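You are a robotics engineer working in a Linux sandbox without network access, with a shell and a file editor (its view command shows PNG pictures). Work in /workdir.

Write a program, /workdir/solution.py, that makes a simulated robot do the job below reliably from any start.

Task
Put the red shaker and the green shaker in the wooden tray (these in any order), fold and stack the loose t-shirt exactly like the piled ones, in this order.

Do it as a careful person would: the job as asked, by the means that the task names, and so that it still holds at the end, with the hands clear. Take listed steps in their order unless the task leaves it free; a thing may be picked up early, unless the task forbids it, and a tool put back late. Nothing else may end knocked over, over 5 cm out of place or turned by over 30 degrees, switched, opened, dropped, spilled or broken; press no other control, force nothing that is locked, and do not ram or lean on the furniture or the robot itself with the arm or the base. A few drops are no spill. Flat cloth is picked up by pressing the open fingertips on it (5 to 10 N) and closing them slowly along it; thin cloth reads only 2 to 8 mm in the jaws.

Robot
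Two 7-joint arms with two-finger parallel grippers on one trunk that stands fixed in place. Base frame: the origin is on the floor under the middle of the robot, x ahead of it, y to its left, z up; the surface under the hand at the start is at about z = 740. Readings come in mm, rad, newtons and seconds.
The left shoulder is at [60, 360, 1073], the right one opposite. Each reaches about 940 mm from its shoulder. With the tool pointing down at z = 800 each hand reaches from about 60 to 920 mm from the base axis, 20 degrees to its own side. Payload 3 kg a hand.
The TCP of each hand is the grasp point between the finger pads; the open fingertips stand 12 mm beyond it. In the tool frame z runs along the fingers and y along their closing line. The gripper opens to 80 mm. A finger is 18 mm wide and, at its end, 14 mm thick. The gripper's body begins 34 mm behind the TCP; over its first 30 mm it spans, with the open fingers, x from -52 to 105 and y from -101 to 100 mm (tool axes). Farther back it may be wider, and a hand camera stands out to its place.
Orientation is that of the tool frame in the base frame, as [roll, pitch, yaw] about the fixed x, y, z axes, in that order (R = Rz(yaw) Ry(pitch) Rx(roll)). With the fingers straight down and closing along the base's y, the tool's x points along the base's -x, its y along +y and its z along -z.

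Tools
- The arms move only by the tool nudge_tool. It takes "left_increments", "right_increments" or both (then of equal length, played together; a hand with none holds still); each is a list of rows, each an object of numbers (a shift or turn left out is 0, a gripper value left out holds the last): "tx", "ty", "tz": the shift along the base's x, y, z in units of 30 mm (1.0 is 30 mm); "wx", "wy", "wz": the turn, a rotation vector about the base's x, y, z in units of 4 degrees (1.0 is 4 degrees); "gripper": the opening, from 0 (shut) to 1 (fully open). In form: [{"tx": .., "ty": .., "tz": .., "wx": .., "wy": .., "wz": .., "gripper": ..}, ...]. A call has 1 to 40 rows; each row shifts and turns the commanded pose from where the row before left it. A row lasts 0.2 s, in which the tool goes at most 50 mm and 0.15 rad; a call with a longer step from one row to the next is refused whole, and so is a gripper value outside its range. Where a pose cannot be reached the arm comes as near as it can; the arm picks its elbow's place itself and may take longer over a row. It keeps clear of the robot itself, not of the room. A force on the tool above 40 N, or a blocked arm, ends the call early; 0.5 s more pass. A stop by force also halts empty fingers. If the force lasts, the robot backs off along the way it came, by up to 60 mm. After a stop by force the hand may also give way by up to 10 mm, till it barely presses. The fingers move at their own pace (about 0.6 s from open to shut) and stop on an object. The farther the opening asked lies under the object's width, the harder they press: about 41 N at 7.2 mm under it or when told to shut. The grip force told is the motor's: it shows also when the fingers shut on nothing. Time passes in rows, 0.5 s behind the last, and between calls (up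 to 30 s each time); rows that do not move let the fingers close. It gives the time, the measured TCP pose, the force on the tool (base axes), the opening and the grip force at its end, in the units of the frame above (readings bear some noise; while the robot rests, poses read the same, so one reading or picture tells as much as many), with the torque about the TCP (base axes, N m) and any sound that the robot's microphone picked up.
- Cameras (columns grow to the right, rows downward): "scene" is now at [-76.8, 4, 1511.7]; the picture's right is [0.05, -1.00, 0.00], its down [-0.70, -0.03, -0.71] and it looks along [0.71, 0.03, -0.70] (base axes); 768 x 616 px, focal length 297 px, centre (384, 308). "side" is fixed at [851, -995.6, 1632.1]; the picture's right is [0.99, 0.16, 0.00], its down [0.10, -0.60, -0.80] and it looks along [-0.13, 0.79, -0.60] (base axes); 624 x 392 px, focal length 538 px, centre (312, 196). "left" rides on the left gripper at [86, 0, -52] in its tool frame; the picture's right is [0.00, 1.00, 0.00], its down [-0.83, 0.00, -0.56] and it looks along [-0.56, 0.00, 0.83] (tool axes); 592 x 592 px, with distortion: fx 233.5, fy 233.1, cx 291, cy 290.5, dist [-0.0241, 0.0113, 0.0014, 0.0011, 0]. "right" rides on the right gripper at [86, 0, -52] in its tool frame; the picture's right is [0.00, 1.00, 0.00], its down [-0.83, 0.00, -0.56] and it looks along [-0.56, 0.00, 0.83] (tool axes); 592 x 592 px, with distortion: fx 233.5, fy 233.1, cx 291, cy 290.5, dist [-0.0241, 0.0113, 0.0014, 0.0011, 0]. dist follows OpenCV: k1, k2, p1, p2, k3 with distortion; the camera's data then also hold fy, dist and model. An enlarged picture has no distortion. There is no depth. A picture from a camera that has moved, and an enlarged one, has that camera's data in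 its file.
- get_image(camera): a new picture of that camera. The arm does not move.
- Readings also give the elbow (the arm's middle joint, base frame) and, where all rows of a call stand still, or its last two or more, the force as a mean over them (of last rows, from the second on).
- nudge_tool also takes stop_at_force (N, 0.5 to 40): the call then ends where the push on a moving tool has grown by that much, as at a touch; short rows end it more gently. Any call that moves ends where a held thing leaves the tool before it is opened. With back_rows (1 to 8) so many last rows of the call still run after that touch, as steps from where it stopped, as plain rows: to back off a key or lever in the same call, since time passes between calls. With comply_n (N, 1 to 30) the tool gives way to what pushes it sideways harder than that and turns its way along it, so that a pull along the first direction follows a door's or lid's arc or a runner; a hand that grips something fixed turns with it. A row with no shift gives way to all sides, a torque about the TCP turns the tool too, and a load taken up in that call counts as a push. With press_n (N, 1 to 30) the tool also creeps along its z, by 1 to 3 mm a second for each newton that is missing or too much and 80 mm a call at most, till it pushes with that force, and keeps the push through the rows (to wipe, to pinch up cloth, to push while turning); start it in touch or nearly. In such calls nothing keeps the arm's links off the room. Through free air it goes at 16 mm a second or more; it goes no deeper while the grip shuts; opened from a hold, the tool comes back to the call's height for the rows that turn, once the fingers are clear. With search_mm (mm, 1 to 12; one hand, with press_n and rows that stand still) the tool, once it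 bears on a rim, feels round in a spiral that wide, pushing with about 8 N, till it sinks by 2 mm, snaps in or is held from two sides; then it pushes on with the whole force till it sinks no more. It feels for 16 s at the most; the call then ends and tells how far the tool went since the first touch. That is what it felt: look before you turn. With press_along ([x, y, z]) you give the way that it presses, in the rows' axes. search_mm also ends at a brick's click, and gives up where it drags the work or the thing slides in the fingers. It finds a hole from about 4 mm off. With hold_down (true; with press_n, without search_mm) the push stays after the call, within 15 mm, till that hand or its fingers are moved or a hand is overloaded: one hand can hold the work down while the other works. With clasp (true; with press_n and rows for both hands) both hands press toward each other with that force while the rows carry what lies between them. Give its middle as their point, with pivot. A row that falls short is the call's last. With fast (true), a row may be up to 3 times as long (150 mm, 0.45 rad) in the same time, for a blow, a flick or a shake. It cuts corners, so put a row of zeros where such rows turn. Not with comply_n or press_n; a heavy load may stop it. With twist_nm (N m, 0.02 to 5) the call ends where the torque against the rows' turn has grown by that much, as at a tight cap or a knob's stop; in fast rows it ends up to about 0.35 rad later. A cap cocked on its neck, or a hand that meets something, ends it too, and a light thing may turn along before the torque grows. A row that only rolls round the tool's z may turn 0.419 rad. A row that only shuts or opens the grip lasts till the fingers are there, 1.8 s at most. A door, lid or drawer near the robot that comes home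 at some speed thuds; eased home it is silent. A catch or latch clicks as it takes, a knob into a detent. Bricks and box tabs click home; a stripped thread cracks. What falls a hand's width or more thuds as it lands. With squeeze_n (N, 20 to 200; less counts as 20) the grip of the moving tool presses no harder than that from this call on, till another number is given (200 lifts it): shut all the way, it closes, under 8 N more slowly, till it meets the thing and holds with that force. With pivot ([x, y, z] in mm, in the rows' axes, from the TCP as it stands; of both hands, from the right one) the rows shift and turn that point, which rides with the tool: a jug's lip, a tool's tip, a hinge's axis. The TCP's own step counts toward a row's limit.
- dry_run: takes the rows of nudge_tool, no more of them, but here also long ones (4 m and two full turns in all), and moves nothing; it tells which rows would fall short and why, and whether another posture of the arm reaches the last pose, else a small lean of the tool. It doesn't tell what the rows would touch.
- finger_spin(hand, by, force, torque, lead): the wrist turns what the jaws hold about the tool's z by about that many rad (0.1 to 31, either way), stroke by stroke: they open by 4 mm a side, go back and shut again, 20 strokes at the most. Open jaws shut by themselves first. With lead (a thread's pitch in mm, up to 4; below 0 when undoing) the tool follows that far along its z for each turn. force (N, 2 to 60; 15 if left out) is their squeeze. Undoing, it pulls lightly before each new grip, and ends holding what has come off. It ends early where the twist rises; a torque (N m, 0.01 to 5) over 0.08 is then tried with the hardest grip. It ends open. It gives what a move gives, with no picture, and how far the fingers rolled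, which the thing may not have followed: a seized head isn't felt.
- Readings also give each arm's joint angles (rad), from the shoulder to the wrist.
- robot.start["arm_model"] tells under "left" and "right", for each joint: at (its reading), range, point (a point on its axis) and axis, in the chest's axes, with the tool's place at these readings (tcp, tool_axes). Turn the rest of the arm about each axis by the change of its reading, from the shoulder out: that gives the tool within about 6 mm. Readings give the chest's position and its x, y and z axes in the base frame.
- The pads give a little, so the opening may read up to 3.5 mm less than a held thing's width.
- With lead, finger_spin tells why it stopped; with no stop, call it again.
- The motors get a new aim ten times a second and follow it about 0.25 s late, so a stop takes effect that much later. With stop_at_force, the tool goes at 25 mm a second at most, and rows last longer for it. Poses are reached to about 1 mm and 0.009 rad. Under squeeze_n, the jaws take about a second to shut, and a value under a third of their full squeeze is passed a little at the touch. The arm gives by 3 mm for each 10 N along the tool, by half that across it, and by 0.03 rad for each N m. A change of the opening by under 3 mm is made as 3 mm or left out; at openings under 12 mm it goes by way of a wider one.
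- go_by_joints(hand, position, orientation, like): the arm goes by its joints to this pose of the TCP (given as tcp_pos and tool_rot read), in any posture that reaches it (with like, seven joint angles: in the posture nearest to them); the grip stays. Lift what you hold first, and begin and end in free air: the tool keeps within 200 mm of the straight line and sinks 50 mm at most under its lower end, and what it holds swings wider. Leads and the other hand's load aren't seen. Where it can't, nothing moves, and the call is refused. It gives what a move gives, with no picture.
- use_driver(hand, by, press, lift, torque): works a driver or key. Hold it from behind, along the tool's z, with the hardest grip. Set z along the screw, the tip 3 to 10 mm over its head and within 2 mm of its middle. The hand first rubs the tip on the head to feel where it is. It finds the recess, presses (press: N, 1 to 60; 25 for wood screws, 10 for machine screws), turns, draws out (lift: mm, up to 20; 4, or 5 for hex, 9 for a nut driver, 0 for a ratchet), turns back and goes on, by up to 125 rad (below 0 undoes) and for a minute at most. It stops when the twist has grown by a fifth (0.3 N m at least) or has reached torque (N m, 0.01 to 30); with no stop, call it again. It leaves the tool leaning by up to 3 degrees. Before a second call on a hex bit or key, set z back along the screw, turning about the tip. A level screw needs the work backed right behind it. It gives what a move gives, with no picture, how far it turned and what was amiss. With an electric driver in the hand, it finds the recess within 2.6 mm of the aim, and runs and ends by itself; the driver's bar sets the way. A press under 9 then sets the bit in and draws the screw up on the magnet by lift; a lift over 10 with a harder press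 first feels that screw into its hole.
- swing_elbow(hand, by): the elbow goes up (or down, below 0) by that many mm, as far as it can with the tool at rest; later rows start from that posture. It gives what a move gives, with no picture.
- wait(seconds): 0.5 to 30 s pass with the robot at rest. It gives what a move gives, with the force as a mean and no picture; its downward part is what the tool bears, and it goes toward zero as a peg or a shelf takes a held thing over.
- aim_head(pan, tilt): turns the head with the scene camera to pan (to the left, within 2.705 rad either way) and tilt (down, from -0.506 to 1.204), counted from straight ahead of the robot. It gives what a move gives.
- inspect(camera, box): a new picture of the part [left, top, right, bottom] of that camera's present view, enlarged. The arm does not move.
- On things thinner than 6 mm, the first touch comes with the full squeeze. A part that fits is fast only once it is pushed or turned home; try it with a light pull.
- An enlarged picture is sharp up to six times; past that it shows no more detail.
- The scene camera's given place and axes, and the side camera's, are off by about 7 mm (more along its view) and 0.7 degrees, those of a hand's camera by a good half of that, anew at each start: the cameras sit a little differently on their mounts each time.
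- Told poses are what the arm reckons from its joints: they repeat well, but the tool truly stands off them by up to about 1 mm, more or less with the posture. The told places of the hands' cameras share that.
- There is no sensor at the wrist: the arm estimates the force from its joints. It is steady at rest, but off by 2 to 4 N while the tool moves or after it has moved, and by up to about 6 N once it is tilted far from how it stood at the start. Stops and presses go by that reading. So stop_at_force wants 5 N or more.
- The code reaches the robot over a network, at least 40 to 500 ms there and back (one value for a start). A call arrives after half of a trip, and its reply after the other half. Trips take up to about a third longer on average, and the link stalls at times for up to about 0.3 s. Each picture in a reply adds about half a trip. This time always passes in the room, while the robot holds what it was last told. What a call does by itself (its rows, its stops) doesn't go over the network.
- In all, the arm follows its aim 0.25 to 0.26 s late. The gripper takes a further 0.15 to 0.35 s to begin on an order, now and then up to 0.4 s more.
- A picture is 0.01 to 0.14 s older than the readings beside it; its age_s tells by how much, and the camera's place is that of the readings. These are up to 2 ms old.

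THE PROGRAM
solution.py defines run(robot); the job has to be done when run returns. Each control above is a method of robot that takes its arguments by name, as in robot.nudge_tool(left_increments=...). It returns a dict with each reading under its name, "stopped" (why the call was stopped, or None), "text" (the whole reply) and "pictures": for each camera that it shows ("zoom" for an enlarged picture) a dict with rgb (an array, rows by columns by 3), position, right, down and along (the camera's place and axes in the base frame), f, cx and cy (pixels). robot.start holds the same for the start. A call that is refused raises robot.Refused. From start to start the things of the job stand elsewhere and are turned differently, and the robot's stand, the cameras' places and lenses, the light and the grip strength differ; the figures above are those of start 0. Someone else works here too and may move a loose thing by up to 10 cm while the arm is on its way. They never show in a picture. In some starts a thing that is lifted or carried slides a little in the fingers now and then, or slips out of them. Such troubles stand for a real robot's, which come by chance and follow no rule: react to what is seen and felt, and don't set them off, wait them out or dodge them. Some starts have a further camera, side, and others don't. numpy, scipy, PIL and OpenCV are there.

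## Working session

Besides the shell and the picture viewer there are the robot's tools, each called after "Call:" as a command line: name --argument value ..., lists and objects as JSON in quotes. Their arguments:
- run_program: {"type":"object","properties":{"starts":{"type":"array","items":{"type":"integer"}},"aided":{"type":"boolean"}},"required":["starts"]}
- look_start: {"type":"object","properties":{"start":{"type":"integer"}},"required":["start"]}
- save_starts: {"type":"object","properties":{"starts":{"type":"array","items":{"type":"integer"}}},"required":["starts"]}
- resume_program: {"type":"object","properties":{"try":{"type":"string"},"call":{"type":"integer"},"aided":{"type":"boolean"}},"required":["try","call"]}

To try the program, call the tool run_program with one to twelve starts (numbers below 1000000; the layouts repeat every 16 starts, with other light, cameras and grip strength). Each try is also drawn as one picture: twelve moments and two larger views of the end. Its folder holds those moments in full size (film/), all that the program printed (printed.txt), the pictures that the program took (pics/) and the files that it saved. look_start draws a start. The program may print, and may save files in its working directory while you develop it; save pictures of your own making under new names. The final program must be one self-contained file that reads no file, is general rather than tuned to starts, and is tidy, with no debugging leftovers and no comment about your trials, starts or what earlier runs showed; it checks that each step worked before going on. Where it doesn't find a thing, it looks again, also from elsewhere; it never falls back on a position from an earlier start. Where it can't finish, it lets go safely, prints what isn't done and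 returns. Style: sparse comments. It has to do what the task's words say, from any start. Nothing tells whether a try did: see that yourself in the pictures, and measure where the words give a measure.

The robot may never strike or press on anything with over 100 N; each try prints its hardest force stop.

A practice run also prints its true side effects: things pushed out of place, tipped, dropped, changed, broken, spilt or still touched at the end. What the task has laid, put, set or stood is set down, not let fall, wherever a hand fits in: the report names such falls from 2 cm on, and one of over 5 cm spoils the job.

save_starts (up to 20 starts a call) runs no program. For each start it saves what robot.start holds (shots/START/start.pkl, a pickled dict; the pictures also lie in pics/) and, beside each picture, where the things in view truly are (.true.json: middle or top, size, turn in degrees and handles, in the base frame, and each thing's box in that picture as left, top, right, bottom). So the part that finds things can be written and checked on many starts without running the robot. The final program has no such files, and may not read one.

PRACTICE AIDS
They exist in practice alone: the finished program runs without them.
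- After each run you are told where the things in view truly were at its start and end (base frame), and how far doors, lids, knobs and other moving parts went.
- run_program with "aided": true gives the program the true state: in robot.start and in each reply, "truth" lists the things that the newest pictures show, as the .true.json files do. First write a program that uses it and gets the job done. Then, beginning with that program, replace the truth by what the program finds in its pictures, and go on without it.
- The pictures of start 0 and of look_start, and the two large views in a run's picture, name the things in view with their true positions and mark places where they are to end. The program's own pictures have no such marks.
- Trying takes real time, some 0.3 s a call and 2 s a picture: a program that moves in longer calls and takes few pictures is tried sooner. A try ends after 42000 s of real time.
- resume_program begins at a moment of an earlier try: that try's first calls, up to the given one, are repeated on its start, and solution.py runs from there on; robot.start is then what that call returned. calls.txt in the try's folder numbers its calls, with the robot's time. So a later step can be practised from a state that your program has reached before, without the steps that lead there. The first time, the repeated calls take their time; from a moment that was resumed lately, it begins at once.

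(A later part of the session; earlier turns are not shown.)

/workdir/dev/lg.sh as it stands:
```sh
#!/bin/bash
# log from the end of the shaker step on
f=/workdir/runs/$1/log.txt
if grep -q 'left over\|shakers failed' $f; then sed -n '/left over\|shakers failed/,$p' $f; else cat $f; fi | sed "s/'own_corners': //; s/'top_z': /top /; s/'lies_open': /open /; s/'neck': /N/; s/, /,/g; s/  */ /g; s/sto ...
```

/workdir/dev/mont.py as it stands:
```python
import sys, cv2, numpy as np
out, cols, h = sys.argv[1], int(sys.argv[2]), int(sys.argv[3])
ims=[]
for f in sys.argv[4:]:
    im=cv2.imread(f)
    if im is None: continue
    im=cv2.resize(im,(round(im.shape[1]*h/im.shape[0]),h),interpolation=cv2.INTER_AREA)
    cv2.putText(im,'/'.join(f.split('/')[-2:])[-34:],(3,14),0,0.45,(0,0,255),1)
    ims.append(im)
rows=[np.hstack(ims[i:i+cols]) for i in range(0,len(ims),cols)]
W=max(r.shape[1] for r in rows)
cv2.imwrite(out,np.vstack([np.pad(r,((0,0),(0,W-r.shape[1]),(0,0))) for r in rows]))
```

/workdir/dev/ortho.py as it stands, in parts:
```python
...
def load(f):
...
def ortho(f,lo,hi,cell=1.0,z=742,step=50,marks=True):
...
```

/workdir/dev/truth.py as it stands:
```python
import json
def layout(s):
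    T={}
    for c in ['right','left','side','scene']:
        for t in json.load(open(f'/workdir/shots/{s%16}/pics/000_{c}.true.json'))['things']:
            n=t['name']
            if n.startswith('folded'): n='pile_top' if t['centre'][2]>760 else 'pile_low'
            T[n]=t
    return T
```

View /workdir/tmp/m.png

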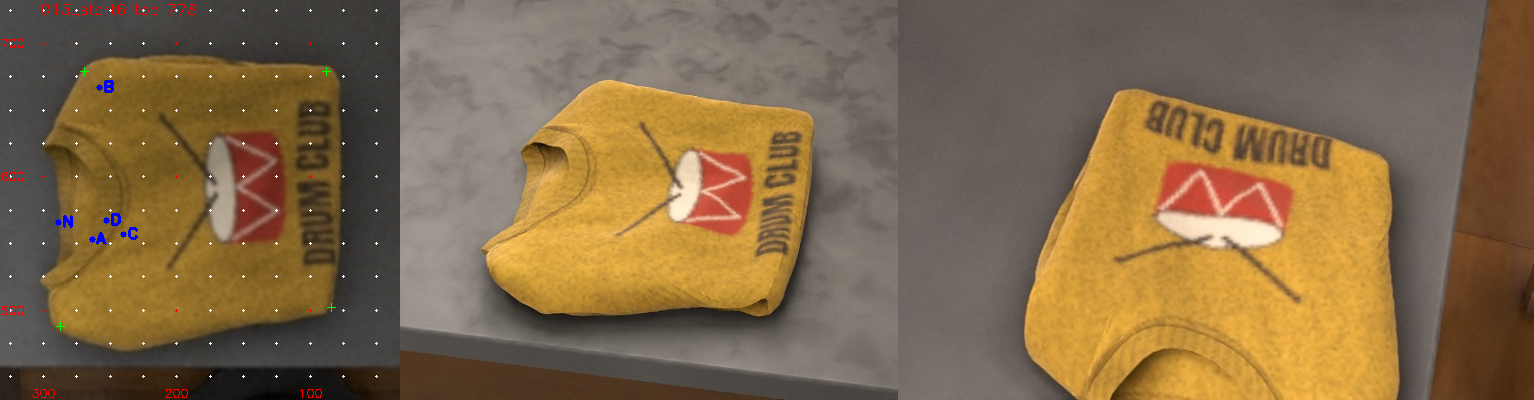

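```bash
cd /workdir; dev/lg.sh 010_start4 200 | tail -22; ls runs/010_start4/*.jpg | tail -8; python3 dev/mont.py tmp/m.png 3 400 $(ls runs/010_start4/*.jpg | sed -n '2,3p') $(ls runs/010_start4/*.jpg | tail -3) shots/4/pics/000_scene.png; cat dev/mock.py
```

```text
[122.6|382] left over []
[122.6|382] variant {'rounds': 6,'opening': 20,'opening2': 26,'opening3': 30,'bite': 9}
[122.6|385] p22 scene {top 813,[[599,-180,741],[555,-129,741],[527,-98,745],[659,-236,741]],open 0.24,N[558,-63,741]}
[126.4|394] p23 right {top 813,[[599,-180,741],[555,-129,741],[527,-98,745],[659,-236,741]],open 0.24,N[558,-63,741]}
[126.4|394] Traceback (most recent call last):
 File "solution.py",line 1506,in run
 step = ShirtStep(b,tray)
 File "solution.py",line 1206,in __init__
 self.bench,self.arms,self.cloth = bench,bench.arms,Cloth(bench,tray)
 ~~~~~^^^^^^^^^^^^^
 File "solution.py",line 1010,in __init__
 self.pile = self.measure_pile(picture)
 ~~~~~~~~~~~~~~~~~^^^^^^^^^
 File "solution.py",line 1024,in measure_pile
 return Pile([blob,above],bench.table)
 File "solution.py",line 971,in __init__
 raise Trouble('the print of the piled shirts was not seen')
<run_path>.Trouble: the print of the piled shirts was not seen

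runs/010_start4/p16.jpg
runs/010_start4/p17.jpg
runs/010_start4/p18.jpg
runs/010_start4/p19.jpg
runs/010_start4/p20.jpg
runs/010_start4/p21.jpg
runs/010_start4/p22.jpg
runs/010_start4/p23.jpg
import sys,pickle,cv2,numpy as np,math,os
sys.path.insert(0,'/workdir'); sys.path.insert(0,'/workdir/dev')
import solution as S
from truth import layout
from scipy.spatial.transform import Rotation as R
os.makedirs('/workdir/tmp/mock',exist_ok=True); os.chdir('/workdir/tmp/mock')
OFF=[(0,0),(0,0),(0,100),(-50,-150),(-100,-300),(0,100),(0,100),(0,50),(0,100),(0,0),(0,-100),(0,150),(0,0),(-100,-200),(0,100),(-150,-150)]
class Robot:
    class Refused(Exception): pass
    def __init__(s,k):
        s.start=pickle.load(open('/workdir/shots/%d/start.pkl'%k,'rb')); s.st={a:b for a,b in s.start.items() if a!='pictures'}
        s.T=layout(k); s.off=np.array(OFF[k],float); s.arms=None; s.step=None; s.worst=[]; s.printed=None
        c=np.array(s.T['yellow t-shirt']['centre'][:2]); s.shirt=c+np.array([(86,-103),(0,-115),(-30,-70),(-80,-60),(-106,40),(-50,75),(-30,135),(50,100),(80,50)],float)
        s.lays=0
    def dry_run(s,**k): return {'text':'ok'}
    def go_by_joints(s,hand,position,orientation,like):
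        assert len(like)==7; s.st[hand+'_tcp_pos']=position; s.st[hand+'_tool_rot']=orientation; s.st['t']+=3; s.st[hand+'_joint angles']=like
        q=s.arms.measured(hand,0.)
        if s.arms.slack(hand,q)<2: s.worst.append(('travel',hand,q.round(2)))
        return {**s.st,'stopped':None,'text':''}
    def nudge_tool(s,left_increments=None,right_increments=None,**opt):
        n=0; low={}
        for h,rows in (('left',left_increments),('right',right_increments)):
            if rows is None: continue
            n=len(rows); assert 0<n<=40
            p=np.array(s.st[h+'_tcp_pos'],float); r=R.from_euler('xyz',s.st[h+'_tool_rot'])
            for row in rows:
                d=np.array([row.get(k,0) for k in ('tx','ty','tz')])*30; w=np.radians(np.array([row.get(k,0) for k in ('wx','wy','wz')])*4)
                assert np.isfinite(d).all() and np.linalg.norm(d)<=50 and np.linalg.norm(w)<=0.15,(d,w)
                p=p+d; r=R.from_rotvec(w)*r
                if 'gripper' in row:
                    was=s.st[h+'_opening']; s.st[h+'_opening']=row['gripper']*80 or 3.0
                    if was<10 and row['gripper']>0 and h=='right': s.event='open'
                s.st[h+'_tcp_pos']=p.tolist(); s.st[h+'_tool_rot']=r.as_euler('xyz').tolist()
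                if s.arms:
                    q=s.arms.measured(h,0.); sl=s.arms.slack(h,q)
                    if np.linalg.norm(q[:2]-s.arms.shoulder[h][:2])<290: low[h+' near']=(0,q.round())
                    if sl<2 and sl<low.get(h,(9,))[0]: low[h]=(round(sl),q.round(2))
                    if s.step and s.step.cloth.hits(q): low[h+' hits']=(0,q.round(2))
        s.st['t']+=n*0.2+0.7
        if low: S.log('  !!',low); s.worst.append(low)
        return {**s.st,'stopped':None,'text':''}
    def render(s,d):
        p=S.Picture({**d,'rgb':np.zeros(d['shape'],np.uint8)}); im=np.full(d['shape'],(120,80,50),np.uint8)
        def poly(pts,col,z=None):
            pts=np.asarray(pts,float)
            if z is not None: pts=np.column_stack([pts,np.full(len(pts),z)])
            cv2.fillPoly(im,[p.project(pts).round().astype(np.int32)],col)
        g=np.array([(x,y) for x,y in [(450,y) for y in range(-370,591,40)]+[(1100,y) for y in range(591,-371,-40)]],float)
        poly(g+s.off,(150,150,150),740)
        t=s.T['pile_top']; c=np.array(t['centre'][:2]); a=math.radians(t['yaw']+90)
        box=S.placed([(x*98,y*90,z) for x in(-1,1) for y in(-1,1) for z in (745,770)],c,a)
        cv2.fillPoly(im,[cv2.convexHull(p.project(box).round().astype(np.int32))],(230,190,70))
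        poly(S.placed([(-75,-32),(-75,32),(-43,32),(-43,-32)],c,a),(220,60,50),774)
        st=s.step
        if st:
            cl=st.cloth; L,Rr=(cl.tip(h) for h in S.HANDS); hold=[cl.holds([h]) for h in S.HANDS]
            if hold==[True,False]: s.shirt=L+np.array([(30,0),(60,-250),(20,-380),(-60,-300),(-30,0)],float)
            if all(hold):
                z=s.arms.aim['left'][2]-12; P=S.placed(S.one_side_folded(-92),np.array([z-80,Rr[1]-15]),math.pi/2); poly([[Rr[0],q[1],q[0]] for q in P],(230,190,70))
                if s.lays!=2: poly([[Rr[0],Rr[1]+245+dy,z-dz] for dy,dz in((-16,50),(16,50),(16,114),(-16,114))],(220,60,50))
                return im
        poly(s.shirt,(230,190,70),743)
        return im
    def pic(s,camera,box=None):
        if camera=='scene':
            d=dict(s.start['pictures']['scene']); d['shape']=(616,768,3)
            if box:
                k=min(768/(box[2]-box[0]),616/(box[3]-box[1])); d['f']*=k; d['cx']=(d['cx']-box[0])*k; d['cy']=(d['cy']-box[1])*k
        elif camera=='side': d=dict(s.start['pictures']['side']); d['shape']=(392,624,3)
        else:
            d=dict(s.start['pictures'][camera]); r=R.from_euler('xyz',s.st[camera+'_tool_rot']); d['shape']=(592,592,3)
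            d.update(position=np.array(s.st[camera+'_tcp_pos'])+r.apply([86,0,-52]),right=r.apply([0,1,0]),down=r.apply([-0.829,0,-0.559]),along=r.apply([-0.559,0,0.829]))
        d['rgb']=s.render(d); s.st['t']+=0.3
        return {**s.st,'pictures':{camera if box is None else 'zoom':d}}
    def get_image(s,camera): return s.pic(camera)
    def inspect(s,camera,box): return s.pic(camera,box)
class FakeTray: pass
def go(k,variant=None):
    open('log.txt','w').close(); S.CLOCK[2]=0; S.V.clear(); S.V.update(variant or {})
    r=Robot(k); b=S.Bench(r); r.arms=b.arms
    b.middle=(np.array(r.T['pile_top']['centre'][:2])+r.T['yellow t-shirt']['centre'][:2])/2
    b.head_view=b.arms.picture('scene'); b.front,b.back=450+r.off[0],985+r.off[0]; b.touch=dict.fromkeys(S.HANDS,752.2)
    tray=FakeTray(); tray.centre=np.array(r.T['shaker tray']['top'][:2]); tray.angle=math.radians(r.T['shaker tray']['yaw']); tray.half=np.array([75,55.])
    st=getattr(S,'DevStep',S.ShirtStep)(b,tray); r.step=st; cl=st.cloth
    old=cl.let_go
    def let_go(*a,**kw):
        L,Rr=(cl.tip(h) for h in S.HANDS); who=sys._getframe(1).f_code.co_name; old(*a,**kw); r.lays+=1
        if who=='spread':
            d=np.array([(488,-40),(500,380),(560,455),(600,420),(700,355),(745,320),(735,285),(762,180),(792,95),(692,75),(682,128)],float)
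            F=S.placed(np.array([S.HEM,S.ARMPIT,S.CUFF,S.SLEEVE,S.SHOULDER,S.NECK,(420,22),(420,-22),(432,-53),(380,-142),(330,-230)],float)*[1,1]-S.HEM,Rr,math.radians(141))
            r.shirt=S.placed(np.array([S.HEM,S.ARMPIT,S.CUFF,S.SLEEVE,S.SHOULDER,S.NECK,(420,22),(420,-22),(432,-53),(380,-142),(310,-245)],float)*[1,-1]-[0,-155],Rr-[10,15],math.radians(90-53))
        elif who=='lay_from_side' and a[0][0]<0: r.shirt=S.placed(S.folded_pattern(st.width/2),np.array([b.front+20+92,Rr[1]-16]),math.pi/2)
        elif who=='lay_from_side': r.shirt=S.placed(S.folded_pattern(92,-92),np.array([Rr[0]-87,Rr[1]-16]),math.pi/2)
        elif who=='fold_in_half': r.shirt=S.placed(S.folded_pattern(92,-92,208)-[220,0],(L+Rr)/2,math.pi/2+0.2)
    cl.let_go=let_go
    try: st.run(); res='ok'
    except S.Trouble as e: res=repr(e)
    L=open('log.txt').read()
    print(k,res,'t %.0f'%r.st['t'],r.lays,[w for w in r.worst if 'left hits' not in w][:4])
    return L
if __name__=='__main__':
    ks=[int(a) for a in sys.argv[1:]]
    for k in ks: L=go(k)
    if len(ks)==1: print('\n'.join(l[:170] for l in L.split('\n') if ' None' not in l))
```

View /workdir/tmp/m.png

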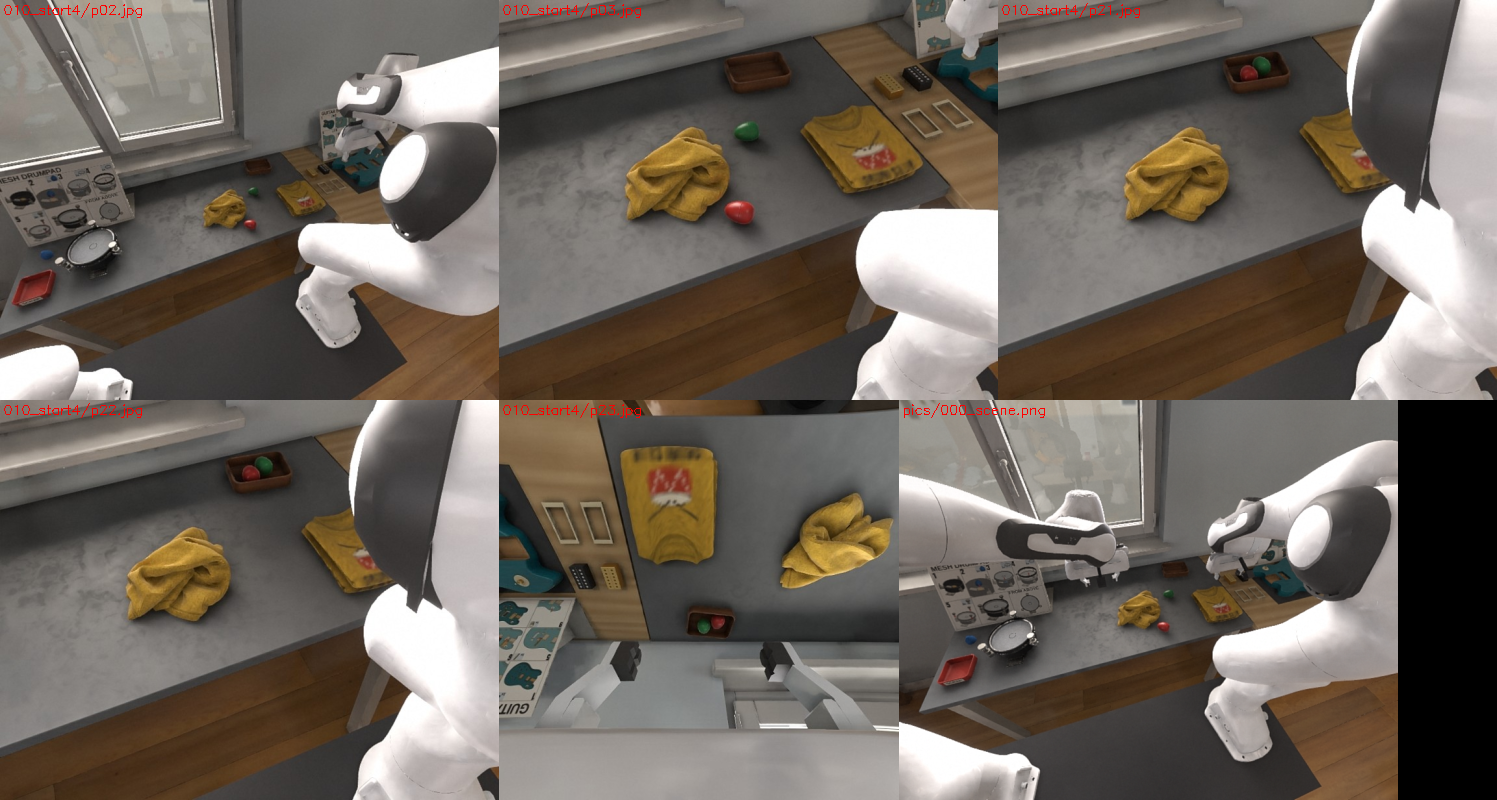

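```bash
cd /workdir; python3 - <<'EOF'
import pickle,glob,numpy as np
np.set_printoptions(precision=2,suppress=True)
for r in ('010_start4','010_start15','010_start3','010_start0'):
  for f in sorted(glob.glob('/workdir/runs/%s/p*.pkl'%r)):
    _,d,cam,_=pickle.load(open(f,'rb'))
    if cam=='scene' and abs(d['right_tcp_pos'][1]+600)<10: print(r,f[-7:-4],'R',np.array(d['right_joint angles']),np.round(d['right_elbow']),'L',np.array(d['left_joint angles'])[:4],np.round(d['left_elbow']))
m=pickle.load(open('shots/0/start.pkl','rb'))['arm_model']
print(m['left']['range'] if 'range' in m['left'] else m['left'])
EOF
```

```text
010_start4 p01 R [-0.53 -0.63 -0.17  2.53 -0.11  1.23 -0.63] [ -51. -312. 1377.] L [ 0.07 -0.8  -0.65  2.51] [-117.  423. 1340.]
010_start4 p02 R [-0.53 -0.63 -0.17  2.53 -0.11  1.23 -0.63] [ -51. -312. 1377.] L [ 0.07 -0.8  -0.65  2.51] [-117.  423. 1340.]
010_start4 p03 R [-0.53 -0.63 -0.17  2.53 -0.11  1.23 -0.63] [ -51. -312. 1377.] L [ 0.07 -0.8  -0.65  2.51] [-117.  423. 1340.]
010_start4 p12 R [-0.94 -0.64  0.18  2.54  0.12  1.23 -0.83] [  -1. -253. 1376.] L [-0.11 -0.72 -0.52  2.52] [ -98.  383. 1358.]
010_start4 p17 R [-1.06 -0.65  0.28  2.54  0.18  1.24 -0.9 ] [  16. -236. 1372.] L [-0.11 -0.72 -0.51  2.52] [ -97.  383. 1358.]
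010_start4 p21 R [-1.02 -0.65  0.25  2.54  0.16  1.24 -0.88] [  10. -241. 1373.] L [-0.11 -0.72 -0.51  2.52] [ -97.  383. 1358.]
010_start4 p22 R [-1.02 -0.65  0.25  2.54  0.16  1.24 -0.88] [  10. -241. 1373.] L [-0.11 -0.72 -0.51  2.52] [ -97.  383. 1358.]
010_start15 p01 R [-0.27 -0.68 -0.39  2.52 -0.25  1.26 -0.5 ] [ -82. -354. 1367.] L [-0.14 -0.71 -0.48  2.52] [ -94.  376. 1360.]
010_start15 p02 R [-0.27 -0.68 -0.39  2.52 -0.25  1.26 -0.5 ] [ -81. -354. 1367.] L [-0.15 -0.71 -0.48  2.52] [ -94.  376. 1360.]
010_start15 p03 R [-0.27 -0.68 -0.39  2.52 -0.25  1.26 -0.5 ] [ -81. -354. 1367.] L [-0.15 -0.71 -0.48  2.52] [ -94.  376. 1360.]
010_start15 p12 R [-0.44 -0.64 -0.25  2.53 -0.15  1.24 -0.59] [ -61. -326. 1375.] L [-0.48 -0.63 -0.21  2.53] [ -56.  318. 1376.]
010_start15 p17 R [-0.73 -0.62  0.    2.53  0.01  1.23 -0.73] [ -26. -282. 1378.] L [-0.48 -0.63 -0.21  2.53] [ -56.  318. 1375.]
010_start15 p22 R [-1.09 -0.66  0.3   2.53  0.2   1.25 -0.9 ] [  21. -232. 1371.] L [-0.48 -0.63 -0.21  2.53] [ -56.  318. 1375.]
010_start15 p23 R [-1.09 -0.66  0.3   2.53  0.2   1.25 -0.9 ] [  21. -232. 1371.] L [-0.48 -0.63 -0.21  2.53] [ -56.  318. 1375.]
010_start15 p25 R [-1.07 -0.65  0.29  2.52  0.19  1.26 -0.9 ] [  19. -236. 1373.] L [-0.48 -0.63 -0.21  2.53] [ -56.  318. 1375.]
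010_start15 p27 R [-1.07 -0.65  0.29  2.52  0.18  1.25 -0.9 ] [  19. -236. 1372.] L [ 0.56 -0.02 -0.23  2.64] [ 132.  338. 1391.]
010_start15 p28 R [-0.35 -0.65 -0.32  2.52 -0.21  1.25 -0.55] [ -70. -341. 1372.] L [-0.17 -0.7  -0.46  2.52] [ -92.  371. 1362.]
010_start15 p34 R [-0.35 -0.65 -0.33  2.53 -0.2   1.25 -0.55] [ -72. -340. 1371.] L [-0.45 -0.64 -0.25  2.53] [ -61.  325. 1374.]
010_start15 p38 R [-0.27 -0.67 -0.39  2.52 -0.25  1.26 -0.51] [ -78. -354. 1369.] L [-0.43 -0.65 -0.26  2.54] [ -65.  327. 1373.]
010_start15 p42 R [-0.7  -0.62 -0.02  2.53 -0.02  1.23 -0.71] [ -31. -286. 1378.] L [-0.69 -0.62 -0.03  2.53] [ -31.  287. 1378.]
010_start15 p44 R [-0.69 -0.62 -0.03  2.53 -0.01  1.23 -0.71] [ -31. -287. 1378.] L [-0.69 -0.62 -0.03  2.53] [ -31.  287. 1378.]
010_start3 p01 R [-0.25 -0.68 -0.4   2.52 -0.26  1.26 -0.49] [ -82. -357. 1367.] L [-0.1  -0.73 -0.52  2.52] [-100.  385. 1357.]
010_start3 p02 R [-0.25 -0.68 -0.4   2.52 -0.26  1.26 -0.49] [ -82. -357. 1367.] L [-0.1  -0.73 -0.52  2.52] [-100.  385. 1357.]
010_start3 p03 R [-0.25 -0.68 -0.4   2.52 -0.26  1.26 -0.49] [ -82. -357. 1367.] L [-0.1  -0.73 -0.52  2.52] [-100.  385. 1357.]
010_start3 p12 R [-0.56 -0.63 -0.15  2.53 -0.09  1.24 -0.65] [ -48. -308. 1377.] L [-0.31 -0.66 -0.35  2.52] [ -74.  347. 1371.]
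010_start3 p17 R [-0.69 -0.62 -0.03  2.53 -0.01  1.23 -0.72] [ -30. -288. 1378.] L [-0.31 -0.66 -0.35  2.52] [ -74.  347. 1371.]
010_start3 p22 R [-0.97 -0.64  0.2   2.53  0.14  1.24 -0.85] [   4. -249. 1375.] L [-0.31 -0.66 -0.35  2.52] [ -74.  347. 1371.]
010_start3 p23 R [-0.97 -0.64  0.2   2.53  0.14  1.24 -0.85] [   4. -249. 1375.] L [-0.31 -0.66 -0.35  2.52] [ -74.  347. 1371.]
010_start3 p25 R [-0.96 -0.64  0.2   2.53  0.13  1.24 -0.85] [   3. -250. 1375.] L [-0.31 -0.66 -0.35  2.52] [ -74.  347. 1371.]
010_start3 p27 R [-0.96 -0.63  0.2   2.53  0.12  1.24 -0.85] [   4. -251. 1376.] L [ 0.68  0.2  -0.36  2.28] [ 186.  295. 1367.]
010_start3 p28 R [-0.71 -0.62 -0.02  2.53 -0.01  1.23 -0.72] [ -29. -286. 1378.] L [-0.09 -0.72 -0.52  2.52] [ -99.  386. 1357.]
010_start3 p30 R [-0.08 -0.73 -0.54  2.52 -0.35  1.29 -0.39] [-101. -389. 1356.] L [-0.55 -0.63 -0.15  2.54] [ -48.  309. 1377.]
010_start3 p32 R [-0.75 -0.63  0.02  2.54  0.02  1.23 -0.75] [ -25. -278. 1377.] L [-0.88 -0.62  0.13  2.53] [  -7.  263. 1378.]
010_start3 p34 R [-0.75 -0.63  0.02  2.54  0.02  1.22 -0.74] [ -25. -278. 1377.] L [ 0.62  0.19 -0.3   2.29] [ 185.  301. 1369.]
010_start3 p35 R [-0.78 -0.61  0.04  2.52  0.03  1.23 -0.76] [ -19. -277. 1379.] L [-0.06 -0.74 -0.55  2.52] [-104.  393. 1354.]
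010_start3 p37 R [-0.78 -0.61  0.04  2.53  0.03  1.23 -0.76] [ -19. -277. 1379.] L [ 0.84  0.21 -0.52  2.28] [ 182.  286. 1367.]
010_start3 p38 R [-0.43 -0.64 -0.26  2.52 -0.16  1.25 -0.58] [ -61. -328. 1375.] L [ 0.07 -0.79 -0.65  2.5 ] [-114.  422. 1342.]
010_start3 p40 R [-0.43 -0.63 -0.26  2.52 -0.16  1.25 -0.58] [ -60. -328. 1375.] L [ 0.7   0.2  -0.38  2.29] [ 184.  295. 1368.]
010_start3 p41 R [-0.72 -0.62 -0.01  2.53 -0.    1.23 -0.72] [ -28. -284. 1378.] L [-0.08 -0.73 -0.54  2.52] [-100.  390. 1356.]
010_start3 p43 R [-0.7  -0.62 -0.02  2.53 -0.02  1.23 -0.71] [ -30. -288. 1379.] L [-0.08 -0.73 -0.54  2.52] [-100.  390. 1356.]
010_start0 p01 R [-0.21 -0.69 -0.44  2.52 -0.28  1.27 -0.47] [ -88. -364. 1364.] L [-0.23 -0.68 -0.42  2.52] [ -85.  362. 1365.]
010_start0 p02 R [-0.21 -0.69 -0.43  2.52 -0.28  1.27 -0.47] [ -87. -364. 1365.] L [-0.23 -0.68 -0.42  2.52] [ -85.  361. 1366.]
010_start0 p03 R [-0.21 -0.69 -0.43  2.52 -0.28  1.27 -0.47] [ -87. -364. 1365.] L [-0.23 -0.68 -0.42  2.52] [ -85.  361. 1366.]
010_start0 p12 R [-0.74 -0.62  0.01  2.53  0.01  1.23 -0.74] [ -24. -281. 1378.] L [-0.31 -0.67 -0.35  2.53] [ -76.  347. 1370.]
010_start0 p16 R [-0.69 -0.62 -0.03  2.53 -0.02  1.23 -0.71] [ -30. -288. 1379.] L [-0.31 -0.66 -0.35  2.53] [ -76.  347. 1370.]
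010_start0 p20 R [-0.7  -0.62 -0.02  2.54 -0.01  1.23 -0.72] [ -30. -286. 1378.] L [-0.31 -0.67 -0.35  2.53] [ -76.  346. 1370.]
010_start0 p21 R [-0.7  -0.62 -0.02  2.54 -0.01  1.23 -0.72] [ -30. -286. 1378.] L [-0.31 -0.67 -0.35  2.53] [ -76.  346. 1370.]
010_start0 p23 R [-0.7  -0.62 -0.02  2.53 -0.01  1.23 -0.71] [ -29. -287. 1379.] L [-0.31 -0.67 -0.35  2.53] [ -76.  346. 1370.]
010_start0 p25 R [-0.7  -0.62 -0.02  2.53 -0.01  1.23 -0.71] [ -29. -287. 1379.] L [ 0.24  0.31 -0.31  2.19] [ 232.  343. 1350.]
010_start0 p26 R [ 0.01 -0.77 -0.6   2.51 -0.41  1.32 -0.35] [-110. -407. 1348.] L [-0.3  -0.66 -0.36  2.52] [ -74.  348. 1371.]
010_start0 p28 R [ 0.   -0.77 -0.6   2.51 -0.41  1.32 -0.35] [-110. -407. 1348.] L [ 0.14  0.3  -0.2   2.19] [ 231.  353. 1351.]
010_start0 p29 R [-0.36 -0.65 -0.31  2.52 -0.19  1.25 -0.55] [ -70. -338. 1372.] L [-0.42 -0.64 -0.26  2.53] [ -64.  327. 1374.]
010_start0 p31 R [-0.36 -0.65 -0.31  2.52 -0.2   1.25 -0.55] [ -68. -338. 1373.] L [ 0.23  0.3  -0.3   2.19] [ 231.  345. 1351.]
010_start0 p32 R [-0.21 -0.69 -0.44  2.53 -0.28  1.27 -0.47] [ -88. -364. 1364.] L [-0.31 -0.67 -0.35  2.54] [ -78.  345. 1369.]
010_start0 p34 R [-0.31 -0.66 -0.35  2.53 -0.23  1.25 -0.51] [ -76. -347. 1370.] L [-0.69 -0.62 -0.04  2.54] [ -31.  289. 1378.]
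010_start0 p36 R [-0.32 -0.66 -0.35  2.53 -0.21  1.25 -0.53] [ -75. -345. 1370.] L [-0.92 -0.63  0.17  2.54] [  -2.  256. 1376.]
010_start0 p38 R [-0.36 -0.65 -0.32  2.53 -0.2   1.24 -0.55] [ -68. -339. 1373.] L [-1.02 -0.64  0.25  2.54] [  12.  244. 1375.]
010_start0 p40 R [-0.69 -0.62 -0.03  2.53 -0.02  1.23 -0.71] [ -30. -288. 1379.] L [-1.02 -0.64  0.25  2.54] [  12.  244. 1375.]
[[-2.86234, 2.86234], [-1.72788, 1.72788], [-2.86234, 2.86234], [0.10472, 3.03687], [-2.86234, 2.86234], [-0.57596, 3.12414], [-3.64774, 2.07694]]
```

```bash
cd /workdir; grep -h " pile " runs/010_start*/log.txt runs/009_start*/log.txt | cut -c1-170; python3 - <<'EOF'
import sys; sys.path.insert(0,'dev')
from ortho import *
ims=[]
for f,o in (('runs/010_start4/p02.pkl',(-100,-300)),('runs/010_start6/p22.pkl',(0,100)),('runs/010_start6/p21.pkl',(0,100))):
    o=np.array(o); a,_=ortho(f,o+[400,-520],o+[1100,860],2.0,z=740); ims.append(a)
b=cv2.imread('runs/010_start6/bare.png'); b=cv2.resize(b,(ims[0].shape[1],ims[0].shape[0])); ims.append(b)
cv2.imwrite('tmp/m.png',np.vstack([np.hstack(ims[:2]),np.hstack(ims[2:])]))
EOF
```

```text
[120.2|379] pile [ 595.23 -229.86] -0.08117124039490962 [98.63 89.57] 35.0 room -133.70178026325712 526.6468059936415 size 184.13015842980764 221.2520983547906
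[113.6|369] pile [ 447.19 -401.56] 0.08880932785524978 [98.39 90.04] 34.0 room -304.3394152531258 350.8673470078843 size 185.08903503831064 220.78209007370248
[362.9|4570] over pile r[ 576. -391. 1002.] o5.3 f37 F[ 1.  -2.2  0.7]
[367.7|4748] on pile [ 363.63 -409.  ] r[ 365. -411.  802.] o5.3 f36 F[ 6.3 -1.9 11.8]
[98.8|370] pile [ 540.86 -403.52] 0.02274687634881592 [97.6  89.02] 36.0 room -312.6228831313115 323.13155311063736 size 183.03187185658354 219.20696660724383
[114.8|447] pile [ 595.36 -137.6 ] -0.020273264159546278 [98.6  89.17] 34.0 room -46.81583752622534 649.6187832802763 size 183.3420897100504 221.2030348320816
[106.4|421] pile [ 594.17 -158.1 ] 0.07684843325713363 [98.52 89.05] 35.0 room -62.80408364047902 589.548903359482 size 183.10200952470043 221.03215230220707
[310.7|4258] over pile r[ 758. -146. 1023.] o2.9 f44 F[-0.1  0.9  0.5]
[314.6|4375] on pile [ 500.59 -165.31] r[ 500. -165.  801.] o2.9 f44 F[2.9 0.7 4.5]
[113.2|332] pile [ 595.44 -229.06] -0.07918109373936466 [98.88 89.67] 34.0 room -132.93357845622376 526.6468059936415 size 184.3342677357956 221.76961861990375
[127.5|394] pile [ 447.32 -401.61] 0.09098362824717532 [98.6  89.92] 34.0 room -304.32981453764046 350.8673470078843 size 184.83512259486858 221.19858432416515
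[104.5|381] pile [ 539.95 -404.24] 0.018966729081536106 [97.64 89.04] 36.0 room -313.6253788726834 283.96998927360255 size 183.08508602941666 219.28485340132275
[132.0|390] pile [ 500.5  -554.83] -0.007828965002497057 [97.46 89.34] 36.0 room -464.94723165930554 167.2867175607537 size 183.68301146358354 218.91525909229972
[115.4|399] pile [ 595.24 -137.38] -0.017973762052344838 [98.13 89.2 ] 35.0 room -46.76441517212294 652.4596780540571 size 183.40731167744633 220.26992647027737
[335.1|1251] pile [ 594.74 -158.18] 0.07494817950438862 [99.28 89.35] 33.0 room -62.66903543322104 586.4616707302683 size 183.70898315554234 222.55542378945484
```

View /workdir/tmp/m.png

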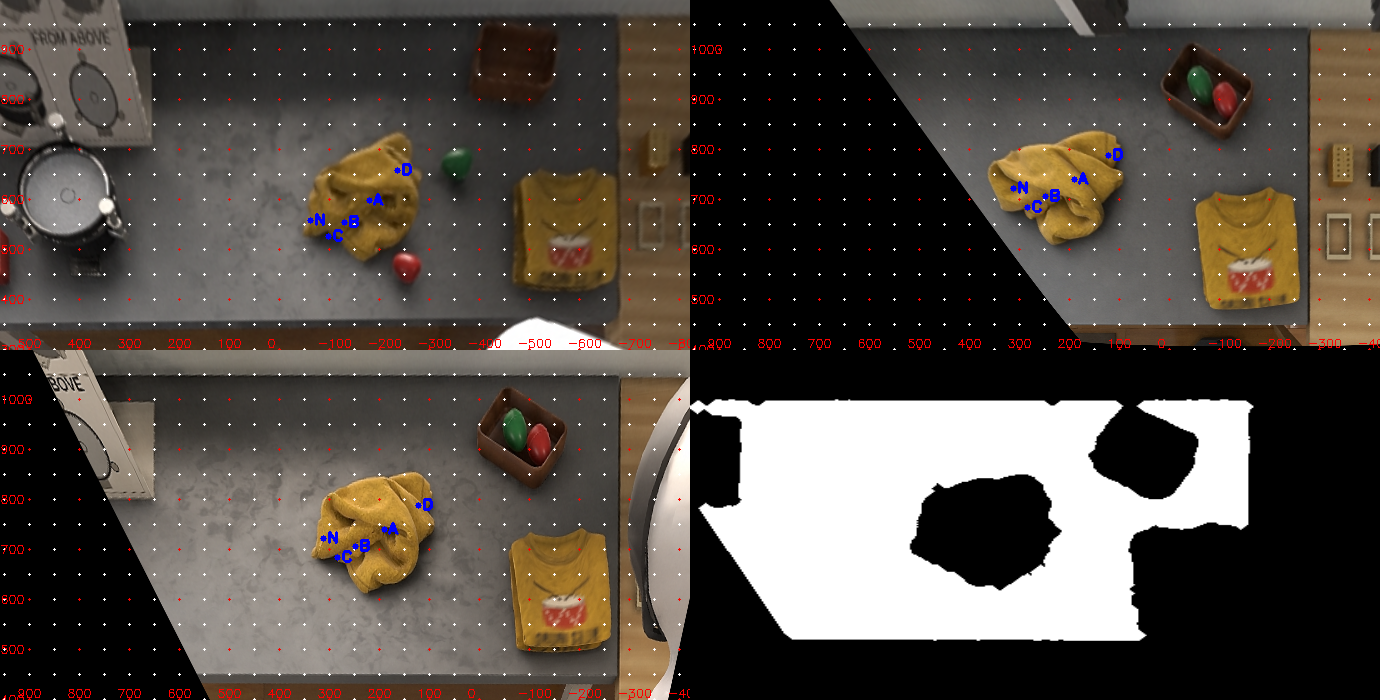

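```bash
cd /workdir; python3 - <<'EOF'
import sys; sys.path.insert(0,'dev'); sys.path.insert(0,'.')
from truth import layout
import numpy as np, math
for k in range(16):
    T=layout(k); t=T['pile_top']; c=np.array(t['centre'][:2]); a=math.radians(t['yaw']+90)
    w=np.array([math.cos(a),math.sin(a)]); n=np.array([-w[1],w[0]])
    p=c+110*w+68*n; s=np.array([60,360])
    sh=T['yellow t-shirt']
    tr=T['shaker tray']['top']
    print(k,c,round(math.degrees(a)),'drag0 %.0f drag30 %.0f drag50 %.0f'%tuple(np.linalg.norm(p+d*w-s) for d in (0,30,50)),'tray',np.array(tr[:2])-c,'D',sh['own_corners'][3][:2],'dist L %.0f'%np.linalg.norm(np.array(sh['own_corners'][3][:2])-s), [k2 for k2 in T if 'pile' in k2] if k==0 else '', np.array(T.get('pile_bottom',t)['centre'][:2])-c)
EOF
cat dev/truth.py
```

```text
0 [ 599. -230.] -4 drag0 841 drag30 866 drag50 883 tray [306.  98.] D [786.0, 95.0] dist L 773 ['pile_top', 'pile_low'] [0. 0.]
1 [ 606. -208.] -4 drag0 833 drag30 858 drag50 875 tray [297. -32.] D [699.0, 95.0] dist L 692  [0. 0.]
2 [ 600. -149.] 0 drag0 785 drag30 810 drag50 827 tray [255.   3.] D [733.0, 216.0] dist L 688  [0. 0.]
3 [ 546. -404.] 1 drag0 914 drag30 933 drag50 947 tray [281. 113.] D [653.0, -103.0] dist L 752  [0. 0.]
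4 [ 506. -555.] 1 drag0 1011 drag30 1027 drag50 1038 tray [322.  97.] D [659.0, -236.0] dist L 845  [0. 0.]
5 [ 599. -139.] 0 drag0 779 drag30 804 drag50 821 tray [251.  46.] D [737.0, 183.0] dist L 700  [0. 0.]
6 [ 599. -158.] 5 drag0 779 drag30 803 drag50 818 tray [298.  77.] D [788.0, 123.0] dist L 766  [0. 0.]
7 [ 605. -184.] 1 drag0 808 drag30 832 drag50 848 tray [252.  58.] D [814.0, 75.0] dist L 806  [0. 0.]
8 [ 593. -138.] 3 drag0 767 drag30 792 drag50 808 tray [311. -18.] D [776.0, 199.0] dist L 734  [0. 0.]
9 [ 595. -228.] 5 drag0 818 drag30 840 drag50 855 tray [353.  13.] D [740.0, 53.0] dist L 746  [0. 0.]
10 [ 592. -344.] 1 drag0 901 drag30 923 drag50 937 tray [313. 101.] D [762.0, -41.0] dist L 808  [0. 0.]
11 [ 599. -105.] 5 drag0 751 drag30 775 drag50 791 tray [273.   0.] D [815.0, 158.0] dist L 782  [0. 0.]
12 [ 604. -262.] 1 drag0 855 drag30 878 drag50 893 tray [299. 135.] D [746.0, 82.0] dist L 740  [0. 0.]
13 [ 499. -447.] -4 drag0 930 drag30 949 drag50 963 tray [262.  30.] D [654.0, -120.0] dist L 764  [0. 0.]
14 [ 606. -137.] -5 drag0 794 drag30 820 drag50 838 tray [240.  36.] D [722.0, 147.0] dist L 695  [0. 0.]
15 [ 451. -403.] 6 drag0 843 drag30 859 drag50 869 tray [350. 128.] D [610.0, -38.0] dist L 679  [0. 0.]
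import json
def layout(s):
    T={}
    for c in ['right','left','side','scene']:
        for t in json.load(open(f'/workdir/shots/{s%16}/pics/000_{c}.true.json'))['things']:
            n=t['name']
            if n.startswith('folded'): n='pile_top' if t['centre'][2]>760 else 'pile_low'
            T[n]=t
    return T
```

```bash
cd /workdir; python3 dev/mont.py tmp/m.png 4 290 runs/010_start6/p{27,29,31}.jpg runs/010_start15/p{29,31,33}.jpg runs/010_start0/p{33,35,37}.jpg runs/010_start5/p{28,30}.jpg runs/010_start3/p31.jpg; python3 - <<'EOF'
import sys; sys.path.insert(0,'/workdir/dev')
from ortho import *
a=cv2.imread('/workdir/tmp/m.png')
b,_=ortho('/workdir/runs/010_start15/p34.pkl',[420,-200],[720,350],1.2,z=748)
c,_=ortho('/workdir/runs/010_start6/p32.pkl',[430,-50],[730,500],1.2,z=748)
r=np.hstack([b,c]); r=np.pad(r,((0,0),(0,a.shape[1]-r.shape[1]),(0,0)))
cv2.imwrite('/workdir/tmp/m.png',np.vstack([a,r]))
EOF
```

```text
(no output)
```

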